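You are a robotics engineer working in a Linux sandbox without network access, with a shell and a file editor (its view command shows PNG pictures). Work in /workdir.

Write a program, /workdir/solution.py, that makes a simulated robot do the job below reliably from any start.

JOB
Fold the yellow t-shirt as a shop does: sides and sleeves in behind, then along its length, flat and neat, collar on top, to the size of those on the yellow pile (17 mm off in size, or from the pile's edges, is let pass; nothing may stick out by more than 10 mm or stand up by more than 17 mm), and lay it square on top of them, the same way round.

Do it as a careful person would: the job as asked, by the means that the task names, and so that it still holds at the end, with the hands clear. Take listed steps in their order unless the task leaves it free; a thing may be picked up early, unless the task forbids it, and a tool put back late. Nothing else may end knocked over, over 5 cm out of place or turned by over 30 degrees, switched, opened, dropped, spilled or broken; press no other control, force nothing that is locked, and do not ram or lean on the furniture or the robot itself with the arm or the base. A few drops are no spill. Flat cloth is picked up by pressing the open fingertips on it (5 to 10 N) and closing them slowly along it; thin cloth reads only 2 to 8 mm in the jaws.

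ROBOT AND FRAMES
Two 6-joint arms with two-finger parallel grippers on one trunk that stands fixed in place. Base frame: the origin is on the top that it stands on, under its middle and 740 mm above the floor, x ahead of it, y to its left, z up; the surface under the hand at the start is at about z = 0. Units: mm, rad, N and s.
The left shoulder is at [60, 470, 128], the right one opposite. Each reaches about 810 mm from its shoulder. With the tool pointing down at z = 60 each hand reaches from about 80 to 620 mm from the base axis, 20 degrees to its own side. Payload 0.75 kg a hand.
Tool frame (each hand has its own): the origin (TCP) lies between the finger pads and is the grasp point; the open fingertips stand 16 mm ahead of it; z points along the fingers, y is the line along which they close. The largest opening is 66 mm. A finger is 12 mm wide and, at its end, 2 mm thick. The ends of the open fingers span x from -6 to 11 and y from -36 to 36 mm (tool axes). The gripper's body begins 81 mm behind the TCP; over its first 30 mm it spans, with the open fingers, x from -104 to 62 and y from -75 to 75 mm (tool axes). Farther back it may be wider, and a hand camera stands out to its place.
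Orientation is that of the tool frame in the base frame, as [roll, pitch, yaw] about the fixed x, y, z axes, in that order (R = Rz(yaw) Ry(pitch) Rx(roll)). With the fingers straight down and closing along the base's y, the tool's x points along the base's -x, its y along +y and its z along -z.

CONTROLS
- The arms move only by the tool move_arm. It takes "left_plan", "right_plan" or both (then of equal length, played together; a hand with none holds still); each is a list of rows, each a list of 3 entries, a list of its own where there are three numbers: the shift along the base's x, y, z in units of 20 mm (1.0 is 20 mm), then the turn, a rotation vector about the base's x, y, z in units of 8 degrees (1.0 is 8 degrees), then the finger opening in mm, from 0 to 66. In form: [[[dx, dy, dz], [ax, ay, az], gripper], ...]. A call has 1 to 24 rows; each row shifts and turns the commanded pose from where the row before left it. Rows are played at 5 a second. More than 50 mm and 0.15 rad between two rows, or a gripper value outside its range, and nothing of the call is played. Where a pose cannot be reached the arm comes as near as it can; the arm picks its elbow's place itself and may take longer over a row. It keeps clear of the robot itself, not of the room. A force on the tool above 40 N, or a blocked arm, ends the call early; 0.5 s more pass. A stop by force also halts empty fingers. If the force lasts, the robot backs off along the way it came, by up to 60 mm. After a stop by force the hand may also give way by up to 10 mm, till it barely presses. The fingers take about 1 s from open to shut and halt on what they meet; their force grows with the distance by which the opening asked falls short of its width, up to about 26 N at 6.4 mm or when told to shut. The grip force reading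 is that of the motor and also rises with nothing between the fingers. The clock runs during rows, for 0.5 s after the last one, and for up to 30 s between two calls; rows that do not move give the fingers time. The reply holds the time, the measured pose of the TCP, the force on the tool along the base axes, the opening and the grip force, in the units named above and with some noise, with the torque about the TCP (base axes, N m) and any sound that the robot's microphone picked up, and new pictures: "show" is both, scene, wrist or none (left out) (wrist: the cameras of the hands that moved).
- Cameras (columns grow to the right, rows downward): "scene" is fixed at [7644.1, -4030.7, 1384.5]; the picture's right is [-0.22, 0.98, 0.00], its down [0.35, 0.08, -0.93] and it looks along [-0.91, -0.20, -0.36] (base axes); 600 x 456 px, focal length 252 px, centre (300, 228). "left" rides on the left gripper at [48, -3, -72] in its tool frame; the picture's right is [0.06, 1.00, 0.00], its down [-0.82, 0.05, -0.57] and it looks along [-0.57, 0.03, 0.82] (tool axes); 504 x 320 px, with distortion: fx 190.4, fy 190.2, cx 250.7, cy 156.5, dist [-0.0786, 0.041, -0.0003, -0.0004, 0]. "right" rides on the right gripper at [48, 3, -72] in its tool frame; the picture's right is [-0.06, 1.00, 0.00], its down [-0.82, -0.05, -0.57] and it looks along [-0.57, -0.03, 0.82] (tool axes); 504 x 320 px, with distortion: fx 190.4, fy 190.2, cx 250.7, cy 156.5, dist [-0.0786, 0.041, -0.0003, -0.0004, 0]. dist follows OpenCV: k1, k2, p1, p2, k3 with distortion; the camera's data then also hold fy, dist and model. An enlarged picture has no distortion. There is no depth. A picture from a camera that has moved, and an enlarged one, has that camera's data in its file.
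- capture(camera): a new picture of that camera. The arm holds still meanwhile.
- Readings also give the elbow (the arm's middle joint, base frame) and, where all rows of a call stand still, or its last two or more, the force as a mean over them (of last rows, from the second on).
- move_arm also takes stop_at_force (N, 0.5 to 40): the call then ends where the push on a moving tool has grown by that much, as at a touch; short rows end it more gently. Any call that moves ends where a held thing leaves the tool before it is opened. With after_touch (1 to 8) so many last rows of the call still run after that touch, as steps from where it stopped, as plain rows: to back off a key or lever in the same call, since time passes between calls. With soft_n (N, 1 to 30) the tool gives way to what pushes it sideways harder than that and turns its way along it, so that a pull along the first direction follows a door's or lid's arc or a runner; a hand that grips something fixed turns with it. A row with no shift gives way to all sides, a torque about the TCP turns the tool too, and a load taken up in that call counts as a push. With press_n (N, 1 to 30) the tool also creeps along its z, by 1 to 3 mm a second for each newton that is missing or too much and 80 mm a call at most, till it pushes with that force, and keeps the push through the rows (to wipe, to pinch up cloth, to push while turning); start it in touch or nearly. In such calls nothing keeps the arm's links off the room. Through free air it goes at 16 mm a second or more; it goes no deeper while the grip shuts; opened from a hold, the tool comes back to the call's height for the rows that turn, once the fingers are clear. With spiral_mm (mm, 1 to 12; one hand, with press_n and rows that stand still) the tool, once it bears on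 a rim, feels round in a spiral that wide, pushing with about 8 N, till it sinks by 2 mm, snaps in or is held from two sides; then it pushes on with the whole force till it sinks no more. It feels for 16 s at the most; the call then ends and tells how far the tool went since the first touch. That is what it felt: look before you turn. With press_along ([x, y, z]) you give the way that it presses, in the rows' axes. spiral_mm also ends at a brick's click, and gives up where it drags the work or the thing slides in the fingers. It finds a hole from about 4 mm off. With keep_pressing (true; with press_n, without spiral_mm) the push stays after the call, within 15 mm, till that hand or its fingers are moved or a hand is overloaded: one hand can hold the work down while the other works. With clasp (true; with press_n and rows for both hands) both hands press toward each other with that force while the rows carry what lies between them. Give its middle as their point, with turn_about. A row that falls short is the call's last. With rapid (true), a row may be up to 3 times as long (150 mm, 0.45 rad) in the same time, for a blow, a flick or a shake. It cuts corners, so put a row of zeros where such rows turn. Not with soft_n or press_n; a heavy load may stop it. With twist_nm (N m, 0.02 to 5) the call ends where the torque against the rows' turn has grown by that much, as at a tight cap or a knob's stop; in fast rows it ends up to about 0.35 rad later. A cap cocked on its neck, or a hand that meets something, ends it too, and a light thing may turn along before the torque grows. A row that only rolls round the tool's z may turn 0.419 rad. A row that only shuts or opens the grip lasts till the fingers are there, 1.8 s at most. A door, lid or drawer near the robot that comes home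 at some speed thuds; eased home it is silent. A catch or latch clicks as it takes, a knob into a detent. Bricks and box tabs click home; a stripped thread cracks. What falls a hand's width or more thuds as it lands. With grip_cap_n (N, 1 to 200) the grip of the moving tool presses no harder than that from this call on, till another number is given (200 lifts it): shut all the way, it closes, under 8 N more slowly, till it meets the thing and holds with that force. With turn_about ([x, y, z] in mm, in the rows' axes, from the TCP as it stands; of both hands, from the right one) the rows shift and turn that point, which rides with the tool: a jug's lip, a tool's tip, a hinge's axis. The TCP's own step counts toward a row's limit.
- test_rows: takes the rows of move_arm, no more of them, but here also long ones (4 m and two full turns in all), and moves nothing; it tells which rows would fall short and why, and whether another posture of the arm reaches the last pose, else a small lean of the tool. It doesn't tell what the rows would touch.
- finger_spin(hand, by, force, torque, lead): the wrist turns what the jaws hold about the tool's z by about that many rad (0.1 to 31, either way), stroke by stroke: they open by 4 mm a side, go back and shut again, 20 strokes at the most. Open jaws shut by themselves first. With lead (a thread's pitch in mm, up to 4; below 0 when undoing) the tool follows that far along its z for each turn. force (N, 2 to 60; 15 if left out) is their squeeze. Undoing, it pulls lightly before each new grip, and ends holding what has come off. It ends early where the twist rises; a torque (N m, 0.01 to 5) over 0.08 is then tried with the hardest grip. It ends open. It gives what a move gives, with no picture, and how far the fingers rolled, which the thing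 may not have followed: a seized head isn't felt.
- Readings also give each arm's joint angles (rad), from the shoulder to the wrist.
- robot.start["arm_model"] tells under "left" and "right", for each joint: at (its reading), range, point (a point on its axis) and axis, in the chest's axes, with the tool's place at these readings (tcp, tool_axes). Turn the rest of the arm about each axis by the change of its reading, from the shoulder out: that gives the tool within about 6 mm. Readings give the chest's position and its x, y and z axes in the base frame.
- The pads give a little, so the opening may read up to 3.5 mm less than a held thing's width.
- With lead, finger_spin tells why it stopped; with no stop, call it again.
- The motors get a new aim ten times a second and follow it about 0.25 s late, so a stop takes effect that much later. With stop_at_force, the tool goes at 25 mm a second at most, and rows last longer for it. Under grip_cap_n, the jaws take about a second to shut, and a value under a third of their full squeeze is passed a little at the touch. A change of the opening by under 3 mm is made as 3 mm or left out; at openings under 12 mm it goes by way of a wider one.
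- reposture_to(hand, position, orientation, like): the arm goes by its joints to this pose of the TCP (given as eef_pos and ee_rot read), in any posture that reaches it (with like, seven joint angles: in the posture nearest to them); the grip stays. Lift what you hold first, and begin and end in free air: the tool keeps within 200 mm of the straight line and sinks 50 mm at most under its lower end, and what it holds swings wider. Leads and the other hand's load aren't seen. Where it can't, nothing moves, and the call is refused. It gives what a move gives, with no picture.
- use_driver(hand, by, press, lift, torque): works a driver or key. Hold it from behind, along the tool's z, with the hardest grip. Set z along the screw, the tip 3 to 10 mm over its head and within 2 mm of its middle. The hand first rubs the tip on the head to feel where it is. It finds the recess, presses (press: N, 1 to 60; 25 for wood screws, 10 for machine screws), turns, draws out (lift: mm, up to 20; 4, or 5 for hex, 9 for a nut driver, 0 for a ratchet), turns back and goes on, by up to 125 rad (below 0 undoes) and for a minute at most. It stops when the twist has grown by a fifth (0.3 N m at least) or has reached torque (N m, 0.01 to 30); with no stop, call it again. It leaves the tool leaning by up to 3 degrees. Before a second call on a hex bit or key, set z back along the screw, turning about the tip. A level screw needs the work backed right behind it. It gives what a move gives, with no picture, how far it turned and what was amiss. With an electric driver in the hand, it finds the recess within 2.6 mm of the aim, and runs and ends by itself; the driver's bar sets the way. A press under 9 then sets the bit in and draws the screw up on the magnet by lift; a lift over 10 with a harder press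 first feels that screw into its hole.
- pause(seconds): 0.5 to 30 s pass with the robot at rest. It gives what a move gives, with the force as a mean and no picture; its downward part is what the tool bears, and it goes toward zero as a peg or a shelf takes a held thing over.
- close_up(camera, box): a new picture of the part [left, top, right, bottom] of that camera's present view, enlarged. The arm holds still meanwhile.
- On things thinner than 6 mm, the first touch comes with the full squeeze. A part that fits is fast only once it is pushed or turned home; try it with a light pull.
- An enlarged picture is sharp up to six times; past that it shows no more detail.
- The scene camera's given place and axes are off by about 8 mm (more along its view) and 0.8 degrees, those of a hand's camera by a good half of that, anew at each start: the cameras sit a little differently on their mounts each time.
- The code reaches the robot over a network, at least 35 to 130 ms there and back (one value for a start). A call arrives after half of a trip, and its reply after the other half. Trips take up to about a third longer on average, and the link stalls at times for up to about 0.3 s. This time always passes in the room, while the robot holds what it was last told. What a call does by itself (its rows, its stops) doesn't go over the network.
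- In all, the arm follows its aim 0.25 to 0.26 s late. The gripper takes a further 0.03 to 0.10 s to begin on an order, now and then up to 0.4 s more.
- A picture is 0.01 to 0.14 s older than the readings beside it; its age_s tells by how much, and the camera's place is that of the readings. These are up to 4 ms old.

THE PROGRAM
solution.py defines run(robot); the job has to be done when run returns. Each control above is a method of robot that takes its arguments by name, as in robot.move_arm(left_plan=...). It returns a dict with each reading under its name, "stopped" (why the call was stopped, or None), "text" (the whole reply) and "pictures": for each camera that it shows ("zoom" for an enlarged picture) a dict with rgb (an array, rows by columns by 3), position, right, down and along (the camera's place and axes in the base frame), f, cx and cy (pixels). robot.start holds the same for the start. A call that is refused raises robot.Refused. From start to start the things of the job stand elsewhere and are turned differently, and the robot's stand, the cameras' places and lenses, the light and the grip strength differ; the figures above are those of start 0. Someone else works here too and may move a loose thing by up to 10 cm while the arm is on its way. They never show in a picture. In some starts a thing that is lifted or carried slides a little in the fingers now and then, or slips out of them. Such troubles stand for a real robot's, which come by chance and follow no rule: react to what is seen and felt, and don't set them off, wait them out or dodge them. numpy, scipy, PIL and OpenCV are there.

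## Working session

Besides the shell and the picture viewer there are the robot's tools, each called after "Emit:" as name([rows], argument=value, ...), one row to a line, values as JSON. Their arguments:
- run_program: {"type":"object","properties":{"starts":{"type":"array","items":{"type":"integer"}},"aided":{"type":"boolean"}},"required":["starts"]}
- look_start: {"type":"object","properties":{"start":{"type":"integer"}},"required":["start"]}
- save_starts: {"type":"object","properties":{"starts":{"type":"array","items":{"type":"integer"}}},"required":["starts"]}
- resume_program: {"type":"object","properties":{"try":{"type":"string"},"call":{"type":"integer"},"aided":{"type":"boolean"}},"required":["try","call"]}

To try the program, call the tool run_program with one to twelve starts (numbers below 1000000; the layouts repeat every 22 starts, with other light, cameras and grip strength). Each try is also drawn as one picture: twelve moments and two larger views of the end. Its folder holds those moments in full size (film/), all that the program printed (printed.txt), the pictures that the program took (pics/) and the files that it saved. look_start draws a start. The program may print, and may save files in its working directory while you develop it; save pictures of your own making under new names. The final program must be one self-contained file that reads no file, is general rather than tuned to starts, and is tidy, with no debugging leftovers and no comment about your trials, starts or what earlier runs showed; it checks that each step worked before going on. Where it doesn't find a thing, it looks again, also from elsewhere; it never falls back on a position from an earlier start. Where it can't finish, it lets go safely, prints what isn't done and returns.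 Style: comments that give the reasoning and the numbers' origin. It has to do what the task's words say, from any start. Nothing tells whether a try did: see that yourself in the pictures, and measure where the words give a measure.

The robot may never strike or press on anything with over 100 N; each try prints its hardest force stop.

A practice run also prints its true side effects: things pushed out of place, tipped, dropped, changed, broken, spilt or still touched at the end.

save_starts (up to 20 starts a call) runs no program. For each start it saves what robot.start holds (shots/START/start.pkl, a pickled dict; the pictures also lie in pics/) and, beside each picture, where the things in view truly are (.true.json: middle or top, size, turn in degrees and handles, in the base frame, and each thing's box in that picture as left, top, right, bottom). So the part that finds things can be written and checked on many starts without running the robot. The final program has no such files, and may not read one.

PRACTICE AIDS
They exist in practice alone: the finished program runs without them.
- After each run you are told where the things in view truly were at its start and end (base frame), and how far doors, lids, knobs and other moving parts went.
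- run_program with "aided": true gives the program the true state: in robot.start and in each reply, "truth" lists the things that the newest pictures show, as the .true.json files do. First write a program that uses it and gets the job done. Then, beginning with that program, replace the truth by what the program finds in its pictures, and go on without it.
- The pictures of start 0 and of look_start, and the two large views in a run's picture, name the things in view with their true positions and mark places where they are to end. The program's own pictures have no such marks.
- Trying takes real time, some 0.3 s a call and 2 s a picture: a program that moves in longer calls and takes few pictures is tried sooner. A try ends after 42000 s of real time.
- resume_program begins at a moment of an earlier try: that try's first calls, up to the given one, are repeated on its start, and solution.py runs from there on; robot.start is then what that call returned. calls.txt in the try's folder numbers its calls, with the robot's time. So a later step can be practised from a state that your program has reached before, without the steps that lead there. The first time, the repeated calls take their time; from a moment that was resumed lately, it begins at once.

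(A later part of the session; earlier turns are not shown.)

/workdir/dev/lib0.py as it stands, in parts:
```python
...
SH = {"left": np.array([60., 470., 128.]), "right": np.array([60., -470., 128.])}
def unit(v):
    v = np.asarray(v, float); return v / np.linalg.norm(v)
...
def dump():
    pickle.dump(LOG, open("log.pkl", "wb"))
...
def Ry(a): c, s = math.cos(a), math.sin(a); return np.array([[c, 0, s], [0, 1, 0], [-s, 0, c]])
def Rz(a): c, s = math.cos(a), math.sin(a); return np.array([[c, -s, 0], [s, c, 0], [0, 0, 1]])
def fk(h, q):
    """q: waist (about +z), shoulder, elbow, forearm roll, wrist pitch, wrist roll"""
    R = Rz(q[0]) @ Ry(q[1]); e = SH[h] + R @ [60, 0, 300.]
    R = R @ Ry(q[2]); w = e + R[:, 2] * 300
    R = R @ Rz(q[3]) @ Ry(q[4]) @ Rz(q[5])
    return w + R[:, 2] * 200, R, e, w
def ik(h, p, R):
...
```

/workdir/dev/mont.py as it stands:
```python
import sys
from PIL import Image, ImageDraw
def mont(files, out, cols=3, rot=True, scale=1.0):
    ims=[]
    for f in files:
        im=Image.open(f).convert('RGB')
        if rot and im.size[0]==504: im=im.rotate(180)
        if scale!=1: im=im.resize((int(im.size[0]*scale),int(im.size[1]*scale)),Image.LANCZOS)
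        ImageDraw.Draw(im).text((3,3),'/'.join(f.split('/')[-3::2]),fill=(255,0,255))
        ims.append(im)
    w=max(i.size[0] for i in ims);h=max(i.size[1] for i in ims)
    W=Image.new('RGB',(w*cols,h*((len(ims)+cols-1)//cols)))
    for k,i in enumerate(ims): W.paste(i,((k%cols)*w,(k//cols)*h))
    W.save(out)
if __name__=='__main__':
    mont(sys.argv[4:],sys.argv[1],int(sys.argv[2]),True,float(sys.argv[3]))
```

```bash
cd /workdir/runs; python3 /workdir/dev/mont.py /tmp/a.png 4 0.8 007_start0/pics/00[2-5]_{left,right}.png 007_start17/pics/00[2-5]_{left,right}.png; python3 - <<'EOF'
import pickle
for s in (0,17,21):
    L=pickle.load(open(f'/workdir/runs/007_start{s}/log.pkl','rb'))
    seen={}
    for t,r in L:
        for x in r.get('truth',[]): seen[(x['name'],tuple(x['centre']))]=x
    print(s)
    for k,x in seen.items(): print('  ',k,x.get('yaw'),x.get('size'),x.get('neck'))
EOF
```

```text
0
   ('yellow t-shirt', (137.0, 153.0, 24.0)) None None [197.0, 163.0, 10.0]
   ('folded yellow t-shirt', (167.0, -211.0, 52.0)) -59.0 [189.0, 229.0, 21.0] None
   ('tape roll', (491.0, -406.0, 24.0)) -88.0 [110.0, 110.0, 48.0] None
   ('folded yellow t-shirt', (166.0, -216.0, 31.0)) -58.0 [189.0, 229.0, 21.0] None
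   ('folded yellow t-shirt', (174.0, -218.0, 10.0)) -60.0 [189.0, 229.0, 21.0] None
   ('card box', (720.0, -378.0, 18.0)) 100.0 [94.0, 58.0, 36.0] None
   ('forme leaflet', (521.0, -697.0, 133.0)) 2.0 [420.0, 193.0, 265.0] None
17
   ('yellow t-shirt', (20.0, -179.0, 24.0)) None None [-40.0, -169.0, 10.0]
   ('folded yellow t-shirt', (38.0, 229.0, 52.0)) 100.0 [189.0, 229.0, 21.0] None
   ('folded yellow t-shirt', (37.0, 228.0, 31.0)) 101.0 [189.0, 229.0, 21.0] None
   ('folded yellow t-shirt', (32.0, 235.0, 10.0)) 99.0 [189.0, 229.0, 21.0] None
21
   ('yellow t-shirt', (90.0, 178.0, 24.0)) None None [143.0, 148.0, 10.0]
   ('tape roll', (323.0, -461.0, 24.0)) -98.0 [110.0, 110.0, 48.0] None
   ('card box', (554.0, -473.0, 18.0)) 90.0 [94.0, 58.0, 36.0] None
   ('folded yellow t-shirt', (-15.0, -245.0, 52.0)) -76.0 [189.0, 229.0, 21.0] None
   ('folded yellow t-shirt', (-17.0, -249.0, 31.0)) -75.0 [189.0, 229.0, 21.0] None
   ('folded yellow t-shirt', (-9.0, -251.0, 10.0)) -77.0 [189.0, 229.0, 21.0] None
   ('card box', (695.0, 506.0, 18.0)) 77.0 [94.0, 58.0, 36.0] None
   ('forme leaflet', (302.0, -752.0, 133.0)) -8.0 [420.0, 193.0, 265.0] None
```

View /tmp/a.png

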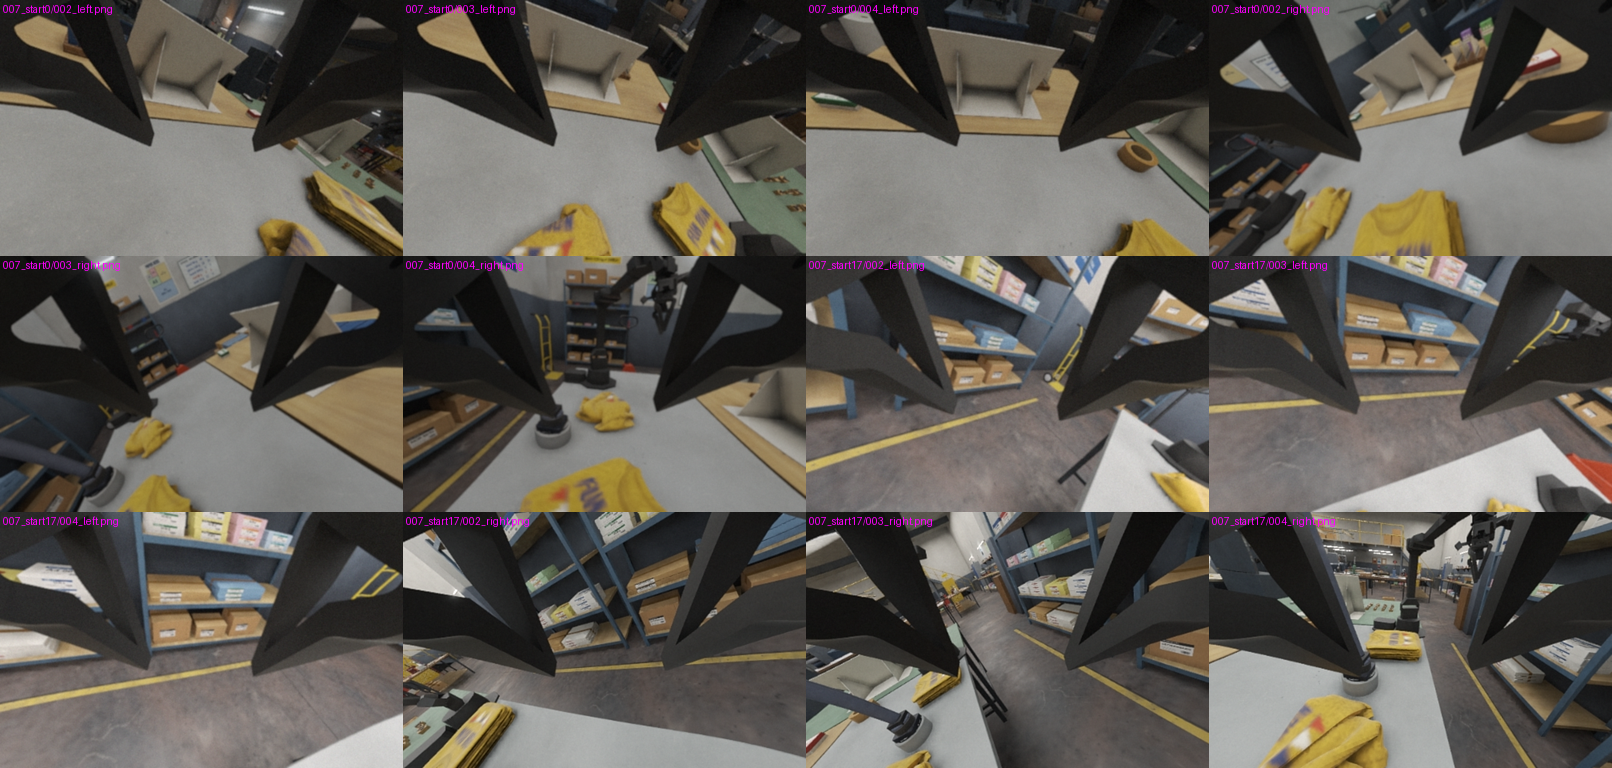

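```bash
cd /workdir/dev && cat > sfm.py <<'EOF'
import sys
exec(open('/workdir/dev/lib0.py').read())
from scipy.optimize import least_squares
from scipy.sparse import lil_matrix
def load(run):
    L=pickle.load(open(f'/workdir/runs/{run}/log.pkl','rb'))
    V=[]
    for t,r in L:
        for h in SH:
            if h in r.get('pictures',{}):
                p=r['pictures'][h]
                V.append(dict(h=h,pic=p,r=r,C=np.array(p['position']),R=Rot.from_matrix(np.array([p['right'],p['down'],p['along']]).T).as_matrix()))
    return V
def feats(V):
    sift=cv2.SIFT_create(contrastThreshold=0.015)
    for h in SH:
        st=np.array([cv2.cvtColor(v['pic']['rgb'],cv2.COLOR_RGB2GRAY) for v in V if v['h']==h])
        m=(np.percentile(st,85,axis=0)<np.percentile(st[:,:100],50)*0.55).astype(np.uint8)
        m=cv2.dilate(m,np.ones((9,9),np.uint8))
        for v in V:
            if v['h']!=h: continue
            p=v['pic']; g=cv2.cvtColor(p['rgb'],cv2.COLOR_RGB2GRAY)
            g=cv2.resize(g,None,fx=2,fy=2,interpolation=cv2.INTER_CUBIC)
            k,d=sift.detectAndCompute(g,cv2.resize(255*(1-m),None,fx=2,fy=2))
            uv=np.array([x.pt for x in k])/2-0.25-0.125+0.5
            K=np.array([[p['f'],0,p['cx']],[0,p['fy'],p['cy']],[0,0,1]])
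            v['n']=cv2.undistortPointsIter(uv[:,None],K,p['dist'],None,None,(3,30,1e-6))[:,0]; v['uv']=uv
            v['d']=np.sqrt(d/d.sum(1,keepdims=True)).astype(np.float32)
def match(V):
    par={}
    def find(a):
        while par.setdefault(a,a)!=a: a=par[a]
        return a
    bf=cv2.BFMatcher()
    for i,a in enumerate(V):
        for j,b in enumerate(V[:i]):
            if a['R'][:,2]@b['R'][:,2]<0.3: continue
            ms=[m for m,n in bf.knnMatch(a['d'],b['d'],k=2) if m.distance<0.75*n.distance]
            if len(ms)<12: continue
            ia=np.array([m.queryIdx for m in ms]);ib=np.array([m.trainIdx for m in ms])
            ra=np.c_[a['n'][ia],np.ones(len(ia))]@a['R'].T; rb=np.c_[b['n'][ib],np.ones(len(ia))]@b['R'].T
            ra/=np.linalg.norm(ra,axis=1)[:,None];rb/=np.linalg.norm(rb,axis=1)[:,None]
            t=unit(a['C']-b['C']); g=np.abs(np.cross(ra,rb)@t)<0.15
            ia,ib=ia[g],ib[g]
            if len(ia)<12: continue
            E,inl=cv2.findEssentialMat(a['n'][ia],b['n'][ib],np.eye(3),cv2.RANSAC,0.999,0.004)
            if inl is None or inl.sum()<12: continue
            for x,y in zip(ia[inl[:,0]>0],ib[inl[:,0]>0]): par[find((i,x))]=find((j,y))
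    T={}
    for k in list(par): T.setdefault(find(k),[]).append(k)
    return [t for t in T.values() if len(t)>=3 and len({i for i,_ in t})==len(t)]
def ba(V,T):
    # points: direction + inverse distance about a fixed origin
    O=np.array([300,0,300.])
    ci=np.array([i for t in T for i,_ in t]); pi=np.array([k for k,t in enumerate(T) for _ in t]); ob=np.array([V[i]['n'][j] for t in T for i,j in t])
    ob=np.c_[ob,np.ones(len(ob))]; ob/=np.linalg.norm(ob,axis=1)[:,None]
    C0=np.array([v['C'] for v in V]);R0=np.array([v['R'] for v in V])
    anch=np.array([C0[t[0][0]] for t in T]); first=np.r_[0,np.cumsum([len(t) for t in T])[:-1]]
    d0=np.einsum('nij,nj->ni',R0[ci[first]],ob[first]); e1=np.cross(d0,[0.1,0.2,1]);e1/=np.linalg.norm(e1,axis=1)[:,None];e2=np.cross(d0,e1)
    n=len(V);m=len(T)
    def res(c,P):
        R=Rot.from_rotvec(c[:,:3]).as_matrix()@R0; C=C0+c[:,3:]*1000
        d=d0+P[:,:1]*e1+P[:,1:2]*e2
        r=d[pi]+P[pi,2:]*(anch[pi]-C[ci])/1000
        r=np.einsum('nji,nj->ni',R[ci],r); r/=np.linalg.norm(r,axis=1)[:,None]
        return (r-ob)*190
    c=np.zeros((n,6));P=np.zeros((m,3));P[:,2]=0.7
    pri=np.tile(np.r_[[1/0.1]*3,[1/0.03]*3]**2,n)*0.3
    for it in range(40):
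        r=res(c,P); e=np.linalg.norm(r,axis=1); s=max(0.5,20*0.8**it); w=1/(1+(e/s)**2)
        Jc=np.stack([(res(c+1e-6*np.eye(6)[k],P)-r)/1e-6 for k in range(6)],2); Jp=np.stack([(res(c,P+1e-6*np.eye(3)[k])-r)/1e-6 for k in range(3)],2)
        U=np.zeros((n,6,6));np.add.at(U,ci,np.einsum('n,nik,nil->nkl',w,Jc,Jc)); W=np.zeros((n,m,6,3));W[ci,pi]=np.einsum('n,nik,nil->nkl',w,Jc,Jp)
        Vv=np.tile(np.eye(3)*0.5,(m,1,1));np.add.at(Vv,pi,np.einsum('n,nik,nil->nkl',w,Jp,Jp))
        gc=np.zeros((n,6));np.add.at(gc,ci,np.einsum('n,nik,ni->nk',w,Jc,r));gp=np.zeros((m,3));np.add.at(gp,pi,np.einsum('n,nik,ni->nk',w,Jp,r))
        Vi=np.linalg.inv(Vv); Y=np.einsum('nmkl,mlj->nmkj',W,Vi).transpose(0,2,1,3).reshape(n*6,m*3); Wm=W.transpose(0,2,1,3).reshape(n*6,m*3)
        from scipy.linalg import block_diag
        S=block_diag(*U)-Y@Wm.T+np.diag(pri); g=gc.ravel()-Y@gp.ravel()+pri*c.ravel()
        dc=-np.linalg.solve(S,g) if it>1 else 0*g
        dp=-np.einsum('mij,mj->mi',Vi,gp+(Wm.T@dc).reshape(m,3))
        c+=dc.reshape(n,6);P+=dp;P[:,2]=np.clip(P[:,2],0.02,15)
    print('obs',len(e),'median',np.median(e),'inl',(e<1).mean())
    X=anch+(d0+P[:,:1]*e1+P[:,1:2]*e2)/P[:,2:]*1000
    return c,np.bincount(ci[e<1],minlength=n),X,S
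if __name__=='__main__':
    run=sys.argv[1]
    V=load(run);feats(V);T=match(V);print(len(T));c,cnt,X,S=ba(V,T)
    for v in V: v.pop('d')
    pickle.dump((V,T,c,cnt,X,S),open(f'/tmp/ba_{run}.pkl','wb'))
    if len(sys.argv)>2:
      for h in SH:
        for v,x,k in zip(V,c,cnt):
            if v['h']==h:
                Rt=Rot.from_euler('xyz',v['r'][h+'_ee_rot']).as_matrix()
                print(h[0],k,'rot base',np.degrees(x[:3]).round(1),'tool',np.degrees(Rt.T@x[:3]).round(1),'dC',(x[3:]*1000).round(0),np.delete(v['r'][h+'_joint angles'],2).round(1))
EOF
time python3 sfm.py 007_start13 v
```

```text
1506
obs 6600 median 0.1862814965521815 inl 0.9175757575757576
l 82 rot base [-0.7 -1.9 -1.3] tool [ 0.1 -2.   1.3] dC [-4.  2. -5.] [ 0.4 -0.3  1.5  0.   1.9  0.1]
l 132 rot base [-0.  -2.8 -0. ] tool [-1.1 -2.   1.6] dC [-2.  2. -3.] [-0.1 -0.5  2.3  0.6  1.3 -0.8]
l 195 rot base [-1.  -2.1 -1. ] tool [ 0.7 -1.8  1.6] dC [-3. -1. -5.] [ 1.  -0.3  1.5  0.2  1.6  0.8]
l 105 rot base [-0.7 -2.  -1.3] tool [ 0.5 -1.8  1.6] dC [-2. -0. -6.] [ 1.  -0.   1.3 -0.   1.6  0.8]
l 141 rot base [-1.3 -2.1 -0.9] tool [ 0.5 -2.   1.6] dC [-3.  0. -5.] [0.7 0.1 1.  0.3 1.9 0.4]
l 140 rot base [-0.5 -0.9 -2. ] tool [-0.5 -1.5  1.6] dC [-3. -1. -6.] [ 1.4  0.1  0.9 -0.4  2.  -0. ]
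l 208 rot base [-0.8 -2.4 -0.9] tool [-0.6 -1.9  1.7] dC [-3. -1. -3.] [ 0.7 -0.7  1.8  0.2  1.5 -0.2]
l 128 rot base [-0.7 -2.  -1.3] tool [-0.6 -1.7  1.8] dC [-3. -3. -4.] [ 1.1 -0.9  2.3 -0.1  1.2  0. ]
l 71 rot base [-1.7 -1.9 -0.7] tool [-0.5 -2.1  1.6] dC [-4.  1. -5.] [ 0.7  0.3  1.2  0.4  1.8 -0.2]
l 147 rot base [-1.1 -2.2 -0.8] tool [-0.6 -1.8  1.7] dC [-3. -2. -3.] [ 1.1 -0.5  2.2  0.1  0.9  0. ]
l 148 rot base [-1.  -2.4 -0.1] tool [-1.6 -1.3  1.6] dC [-3.  2. -3.] [ 0.3 -0.1  2.   0.6  1.2 -1.2]
l 43 rot base [-0.5 -3.  -0. ] tool [-0.1 -2.5  1.8] dC [-2.  2. -2.] [0.3 0.1 1.6 0.6 1.4 0.1]
l 88 rot base [-0.5 -2.9 -0.1] tool [ 0.9 -2.3  1.7] dC [-3.  1. -5.] [ 0.2 -0.2  1.7  0.6  1.7  0.5]
l 162 rot base [-1.  -2.1 -0.9] tool [-1.2 -1.6  1.5] dC [-2. -0. -4.] [ 0.7 -0.4  2.3  0.2  1.  -0.6]
l 125 rot base [-0.4 -2.8 -0. ] tool [-1.2 -2.   1.6] dC [-2.  0. -4.] [ 0.2 -0.5  2.4  0.7  1.2 -0.8]
l 115 rot base [-1.5 -2.4 -0. ] tool [-0.9 -2.2  1.7] dC [-5.  1. -4.] [ 0.2  0.2  1.2  0.6  2.1 -0.5]
l 157 rot base [-0.6 -2.1 -1.2] tool [ 0.4 -1.6  1.9] dC [-4. -2. -3.] [ 1.4 -0.5  1.8 -0.2  1.3  0.9]
l 98 rot base [-0.3 -1.7 -1.4] tool [ 0.5 -1.3  1.8] dC [-3. -2. -4.] [ 1.5 -0.5  2.2 -0.5  0.9  1.2]
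l 145 rot base [-1.  -1.9 -1.2] tool [-1.1 -1.4  1.7] dC [-3. -2. -4.] [ 1.1 -0.6  2.4 -0.   0.7 -0.4]
l 158 rot base [-0.8 -2.5 -0.2] tool [-1.8 -1.   1.6] dC [-3.  0. -4.] [ 0.3 -0.5  2.3  0.6  1.3 -1.4]
l 43 rot base [-0.9 -1.4 -1.6] tool [-0.7 -1.5  1.6] dC [ 0.  3. -2.] [ 0.8  0.3  1.4 -0.   1.4 -0.3]
l 98 rot base [-1.4 -2.3 -0.1] tool [-1.4 -1.6  1.6] dC [-5.  2. -3.] [ 0.2  0.3  1.5  0.5  1.7 -1. ]
l 37 rot base [-0.3 -3.   0.1] tool [ 0.8 -2.5  1.6] dC [-4.  1. -5.] [ 0.2 -0.1  1.9  0.6  1.5  0.4]
r 139 rot base [ 2.9  1.8 -0.7] tool [-3.4  0.8  0.6] dC [4. 3. 1.] [ 0.4 -0.3  1.5 -0.   1.9  0.1]
r 239 rot base [ 3.3  1.7 -0.8] tool [-3.3 -0.7  1.7] dC [4. 5. 6.] [ 0.2 -0.6  2.2  0.6  1.4 -0.4]
r 171 rot base [ 2.9  1.5 -0.2] tool [-2.3 -2.3  0.1] dC [2. 1. 5.] [ 0.1  0.2  1.2  0.6  1.9 -1. ]
r 113 rot base [ 2.1  3.1 -0.4] tool [-2.1 -2.5  1.9] dC [ 0. -0.  0.] [ 0.8 -0.7  2.1  0.4  1.4 -0.9]
r 174 rot base [3.  1.9 0.5] tool [-2.3 -2.5  1.3] dC [ 2.  3. -0.] [ 0.3 -0.8  1.9  0.5  1.6 -0.9]
r 75 rot base [ 0.8  3.2 -0.6] tool [-2.6  1.9  0.6] dC [ 3. -2.  3.] [ 1.3  0.1  1.1 -0.3  1.9  0.4]
r 117 rot base [ 2.3  2.7 -0.4] tool [-3.5  0.4  0.6] dC [ 6. -0.  9.] [ 0.6  0.2  1.3  0.6  1.7 -0.1]
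r 96 rot base [ 2.3  2.2 -0.4] tool [-3.  -1.3  0.1] dC [ 4. -0.  8.] [ 0.4  0.5  1.   0.6  1.9 -0.6]
r 160 rot base [2.9 1.4 0.2] tool [-3.2  0.7  0.3] dC [4. 2. 7.] [ 0.1 -0.2  1.5  0.6  1.9  0. ]
r 182 rot base [2.6 1.4 0.6] tool [-2.5 -1.6 -0.2] dC [ 2. -0.  5.] [ 0.1  0.2  1.   0.7  2.  -0.7]
r 108 rot base [ 3.4  1.7 -0.9] tool [-3.2  1.   2.1] dC [6. 6. 8.] [ 0.2 -0.5  2.1  0.6  1.3  0.1]
r 135 rot base [ 1.5  3.6 -1.7] tool [-2.  -1.3  3.5] dC [ 1. -3. -3.] [ 1.1 -0.6  2.3 -0.2  0.9 -0.7]
r 281 rot base [2.9 0.8 0.6] tool [-3.1 -0.2  0.2] dC [4. 5. 5.] [-0.2 -0.7  1.8  0.7  1.9 -0.3]
r 84 rot base [ 3.   2.3 -1.3] tool [-3.1  0.2  2.5] dC [4. 4. 8.] [ 0.4 -0.2  1.9  0.6  1.1 -0.1]
r 141 rot base [ 0.8  3.4 -0.9] tool [-3.3  0.1  1.5] dC [ 1. -3.  1.] [ 1.3 -0.2  1.6 -0.1  1.6 -0.1]
r 234 rot base [3.2 1.  0.5] tool [-2.5 -2.   1. ] dC [3. 6. 1.] [-0.  -1.   2.1  0.5  1.7 -0.8]
r 179 rot base [ 1.9  3.5 -1.3] tool [-1.9  1.7  3.4] dC [2. 3. 4.] [ 1.  -0.8  2.4  0.1  0.9  0.6]
r 42 rot base [2.9 1.4 0.2] tool [-1.9  2.6  0. ] dC [4. 1. 7.] [0.2 0.1 1.1 0.4 1.9 0.8]
r 106 rot base [ 1.   3.3 -0.2] tool [-1.7  2.9  1. ] dC [ 3. -1.  5.] [ 1.2 -0.1  1.2 -0.2  1.7  0.9]
r 178 rot base [ 1.5  3.7 -0.9] tool [-1.2  2.6  3. ] dC [3. 1. 4.] [ 1.1 -0.6  2.1 -0.1  1.1  1. ]
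r 170 rot base [ 1.   3.8 -1.5] tool [-0.9  2.6  3.1] dC [2. 0. 3.] [ 1.3 -0.6  2.2 -0.3  1.1  1. ]
r 66 rot base [ 3.2  2.1 -1.8] tool [-1.1 -2.7  3.1] dC [3. 3. 3.] [ 0.3 -0.3  2.3  0.7  1.  -1.4]
r 100 rot base [ 3.4  1.1 -0.8] tool [-3.2  1.2  1.4] dC [7. 5. 8.] [-0.  -0.3  2.   0.6  1.5  0.2]
real	0m21.791s
user	0m33.872s
sys	0m0.791s
```

```bash
cd /workdir/dev && for s in 0 17 21; do python3 sfm.py 007_start$s; done; cat > fitk.py <<'EOF'
import sys
exec(open('/workdir/dev/lib0.py').read())
from scipy.optimize import least_squares
def axes(h,q):
    R=Rz(q[0]); A=[[0,0,1],R[:,1],R[:,1]]
    p,Rt,e,w=fk(h,q); R=Rz(q[0])@Ry(q[1]+q[2]); A+=[R[:,2],(R@Rz(q[3]))[:,1],Rt[:,2]]
    return np.array(A,float),np.array([SH[h],SH[h],e,w,w,w]),p,Rt,e,w
def grav(h,q):
    A,P,p,Rt,e,w=axes(h,q)
    ms=[(0.8,(SH[h]+e)/2,1),(0.7,(e+w)/2,2),(0.8,w+Rt[:,2]*80,5)]
    return np.array([sum(np.cross((c-P[j])/1000,[0,0,-9.8*m])@A[j] for m,c,k in ms if k>=j) for j in range(6)])
for run in sys.argv[2:]:
  V,T,c,cnt,X,S=pickle.load(open(f'/tmp/ba_{run}.pkl','rb'))
  n=len(V); mode=sys.argv[1]
  cols=[];J=np.zeros((n,6,7+2*24));prev={}
  for i,v in enumerate(V):
    h=v['h'];r=v['r'];q=ik(h,r[h+'_eef_pos'],Rot.from_euler('xyz',r[h+'_ee_rot']))
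    A,P,p,Rt,e,w=axes(h,q);C=v['C'];o=7+24*(h=='right');g=grav(h,q)
    sg=np.sign(q-prev.get(h,q));prev[h]=q
    tw=lambda a,pt:np.r_[a,np.cross(a,C-pt)/1000]
    for k in range(3):
        J[i,:,k]=tw(np.eye(3)[k],np.zeros(3));J[i,3+k,3+k]=1
        J[i,:,o+6+k]=tw(Rt[:,k],C);J[i,3:,o+9+k]=Rt[:,k]
    J[i,3:,6]=C/1000
    for j in range(6):
        J[i,:,o+j]=tw(A[j],P[j])
        if 'g' in mode:J[i,:,o+12+j]=tw(A[j],P[j])*g[j]
        if 'b' in mode:J[i,:,o+18+j]=tw(A[j],P[j])*sg[j]
  J=J.reshape(n*6,-1); y=c.ravel()
  Cv=np.linalg.inv(S)*0.1+np.diag(np.tile([0.001]*3+[0.0005]*3,n)**2)
  pr=np.r_[[.1]*7,([.05]*6+[.01]*3+[.005]*3+[.01,.01,.01,.03,.03,.03]+[.01]*6)*2]
  Wt=np.linalg.inv(Cv); H=J.T@Wt@J+np.diag(1/pr**2); x=np.linalg.solve(H,J.T@Wt@y)
  rs=(y-J@x).reshape(n,6); good=cnt>60
  rs-=np.median(rs[good],0)
  print(run,'res rot',np.degrees(rs[good,:3].std(0)).round(2),'pos',(rs[good,3:].std(0)*1000).round(1))
  np.set_printoptions(suppress=True,linewidth=200)
  for o in (7,31):
    print('  off',np.degrees(x[o:o+6]).round(2),'cam',np.degrees(x[o+6:o+9]).round(2),(x[o+9:o+12]*1000).round(1),'g',np.degrees(x[o+12:o+18]).round(2),'b',np.degrees(x[o+18:o+24]).round(2))
EOF
for m in x g gb; do echo $m; python3 fitk.py $m 007_start13 007_start0 007_start17 007_start21; done
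```

```text
655
obs 2775 median 0.22723257999248786 inl 0.8900900900900901
1704
obs 9120 median 0.23059815315507437 inl 0.8889254385964912
1035
obs 4233 median 0.17389307143387975 inl 0.9140089770848099
x
007_start13 res rot [0.15 0.25 0.07] pos [1.  1.5 1.5]
  off [-0.26  0.14  0.04 -0.15 -1.23  2.02] cam [-0.   -0.65  0.1 ] [-0.5 -1.6  3.3] g [0. 0. 0. 0. 0. 0.] b [0. 0. 0. 0. 0. 0.]
  off [-1.37 -0.48  0.09  3.11  0.99  1.06] cam [0.03 0.13 0.01] [ 0.4  2.3 -1.4] g [0. 0. 0. 0. 0. 0.] b [0. 0. 0. 0. 0. 0.]
007_start0 res rot [0.55 0.57 0.5 ] pos [1.5 4.8 1.5]
  off [-1.35  0.28  0.35 -0.01 -0.91 -3.43] cam [-0.17  0.29 -0.15] [5.  0.6 1.5] g [0. 0. 0. 0. 0. 0.] b [0. 0. 0. 0. 0. 0.]
  off [ 0.24 -0.1   0.13  0.79 -1.48 -0.12] cam [-0.69  0.08  0.02] [ 2.5 -2.1 -2.7] g [0. 0. 0. 0. 0. 0.] b [0. 0. 0. 0. 0. 0.]
007_start17 res rot [0.06 0.09 0.08] pos [1.6 2.1 1.7]
  off [-0.46  0.01 -0.26  1.16 -0.36 -0.68] cam [-0.15 -0.37 -0.02] [-0.5 -0.   0.2] g [0. 0. 0. 0. 0. 0.] b [0. 0. 0. 0. 0. 0.]
  off [ 0.07 -0.23  0.31 -0.66 -0.67 -2.09] cam [-0.37  0.15 -0.1 ] [-2.1  1.   3.1] g [0. 0. 0. 0. 0. 0.] b [0. 0. 0. 0. 0. 0.]
007_start21 res rot [0.11 0.3  0.05] pos [1.3 1.8 2.4]
  off [-0.99  0.34  0.21  2.8  -1.7   2.52] cam [0.33 0.04 0.03] [0.4 6.3 0.4] g [0. 0. 0. 0. 0. 0.] b [0. 0. 0. 0. 0. 0.]
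  off [-0.12 -0.02  0.19  0.35 -0.87  0.9 ] cam [-0.79  0.35  0.01] [-4.9  2.1 11.6] g [0. 0. 0. 0. 0. 0.] b [0. 0. 0. 0. 0. 0.]
g
007_start13 res rot [0.12 0.2  0.07] pos [1.  1.5 1.5]
  off [-0.36  0.17  0.04 -0.1  -1.26  2.  ] cam [-0.   -0.63  0.1 ] [-0.6 -1.5  3.2] g [ 0.   -0.01 -0.02 -0.31  0.11  0.  ] b [0. 0. 0. 0. 0. 0.]
  off [-1.46 -0.51  0.53  3.2   1.12  1.03] cam [0.03 0.07 0.01] [ 0.4  2.3 -2.1] g [ 0.   -0.   -0.11  0.23 -0.54 -0.  ] b [0. 0. 0. 0. 0. 0.]
007_start0 res rot [0.54 0.57 0.48] pos [1.5 4.8 1.6]
  off [-1.39  0.29  0.52  0.   -0.94 -3.43] cam [-0.17  0.29 -0.15] [5.  0.6 1.7] g [ 0.   -0.   -0.05 -0.    0.15  0.  ] b [0. 0. 0. 0. 0. 0.]
  off [ 0.24 -0.11  0.27  0.8  -1.47 -0.12] cam [-0.69  0.08  0.03] [ 2.5 -2.1 -2.8] g [ 0.    0.   -0.04 -0.02 -0.02 -0.  ] b [0. 0. 0. 0. 0. 0.]
007_start17 res rot [0.04 0.09 0.07] pos [1.5 2.3 1.6]
  off [-0.42 -0.01 -0.    1.16 -0.38 -0.67] cam [-0.14 -0.39 -0.02] [-0.4 -0.   0.6] g [ 0.    0.   -0.06  0.23  0.23  0.  ] b [0. 0. 0. 0. 0. 0.]
  off [ 0.12 -0.17 -0.03 -0.67 -0.69 -2.06] cam [-0.38  0.16 -0.1 ] [-2.1  1.   3.9] g [ 0.   -0.    0.08 -0.02  0.02  0.  ] b [0. 0. 0. 0. 0. 0.]
007_start21 res rot [0.06 0.29 0.03] pos [1.3 1.8 2.2]
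  off [-1.    0.32  0.42  2.76 -1.62  2.53] cam [0.32 0.01 0.03] [ 0.4  6.5 -0.4] g [ 0.   -0.01 -0.07 -0.18 -0.45 -0.  ] b [0. 0. 0. 0. 0. 0.]
  off [-0.11 -0.07  0.26  0.34 -0.89  0.89] cam [-0.79  0.35  0.01] [-4.9  2.1 11.2] g [ 0.    0.01 -0.01  0.02  0.16  0.  ] b [0. 0. 0. 0. 0. 0.]
gb
007_start13 res rot [0.11 0.2  0.06] pos [1.  1.4 1.3]
  off [-0.35  0.16 -0.01 -0.11 -1.27  2.01] cam [-0.   -0.63  0.1 ] [-0.5 -1.5  3.1] g [ 0.   -0.01 -0.01 -0.27  0.17  0.  ] b [ 0.    0.    0.    0.02  0.02 -0.01]
  off [-1.47 -0.51  0.59  3.2   1.14  1.03] cam [0.03 0.06 0.01] [ 0.5  2.3 -2. ] g [ 0.   -0.01 -0.14  0.2  -0.61  0.  ] b [ 0.02 -0.01 -0.01  0.   -0.02 -0.02]
007_start0 res rot [0.55 0.56 0.44] pos [1.5 4.6 1.7]
  off [-1.47  0.34  0.42  0.03 -0.93 -3.43] cam [-0.18  0.28 -0.15] [5.  0.6 2. ] g [ 0.   -0.02 -0.02  0.01  0.29  0.  ] b [ 0.01  0.06  0.01 -0.01  0.03 -0.01]
  off [ 0.26 -0.12  0.4   0.8  -1.47 -0.11] cam [-0.69  0.08  0.02] [ 2.5 -2.1 -2.9] g [ 0.    0.   -0.08 -0.05 -0.05 -0.  ] b [-0.   -0.01 -0.01  0.01 -0.02 -0.  ]
007_start17 res rot [0.05 0.09 0.07] pos [1.5 2.2 1.6]
  off [-0.39 -0.02 -0.04  1.16 -0.38 -0.67] cam [-0.15 -0.39 -0.02] [-0.4 -0.   0.3] g [ 0.    0.   -0.05  0.21  0.2   0.  ] b [-0.   -0.02 -0.02 -0.    0.    0.01]
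  off [ 0.13 -0.16 -0.13 -0.67 -0.67 -2.05] cam [-0.38  0.17 -0.1 ] [-2.2  0.9  4. ] g [ 0.   -0.01  0.11 -0.05 -0.03 -0.  ] b [-0.   -0.   -0.02  0.   -0.02 -0.03]
007_start21 res rot [0.06 0.29 0.03] pos [1.3 1.8 2.2]
  off [-1.01  0.29  0.48  2.75 -1.59  2.51] cam [0.32 0.01 0.03] [ 0.4  6.5 -0.2] g [ 0.   -0.   -0.08 -0.2  -0.56  0.  ] b [ 0.01 -0.01 -0.01 -0.   -0.03 -0.  ]
  off [-0.1  -0.09  0.31  0.33 -0.9   0.9 ] cam [-0.79  0.35  0.01] [-4.9  2.1 11.2] g [ 0.    0.01 -0.03 -0.01  0.18  0.  ] b [-0.01 -0.02  0.   -0.01 -0.    0.  ]
```

```bash
cd /workdir/runs; python3 /workdir/dev/mont.py /tmp/a.png 3 0.8 007_start0/film/0[05]*.png 007_start17/film/05*.png
```

```text
(no output)
```

View /tmp/a.png

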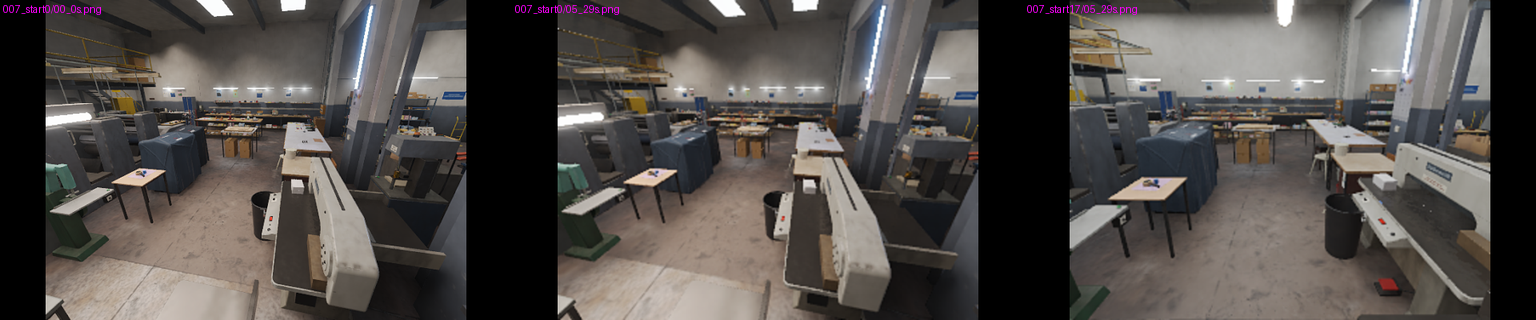

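Emit:
save_starts(starts=[57,79,101,123,145,167,189,211,233,255])

```text
shots/57: start.pkl, pics/000_scene.true.json, pics/000_right.true.json, pics/000_left.true.json
shots/79: start.pkl, pics/000_scene.true.json, pics/000_right.true.json, pics/000_left.true.json
shots/101: start.pkl, pics/000_scene.true.json, pics/000_right.true.json, pics/000_left.true.json
shots/123: start.pkl, pics/000_scene.true.json, pics/000_right.true.json, pics/000_left.true.json
shots/145: start.pkl, pics/000_scene.true.json, pics/000_right.true.json, pics/000_left.true.json
shots/167: start.pkl, pics/000_scene.true.json, pics/000_right.true.json, pics/000_left.true.json
shots/189: start.pkl, pics/000_scene.true.json, pics/000_right.true.json, pics/000_left.true.json
shots/211: start.pkl, pics/000_scene.true.json, pics/000_right.true.json, pics/000_left.true.json
shots/233: start.pkl, pics/000_scene.true.json, pics/000_right.true.json, pics/000_left.true.json
shots/255: start.pkl, pics/000_scene.true.json, pics/000_right.true.json, pics/000_left.true.json
```

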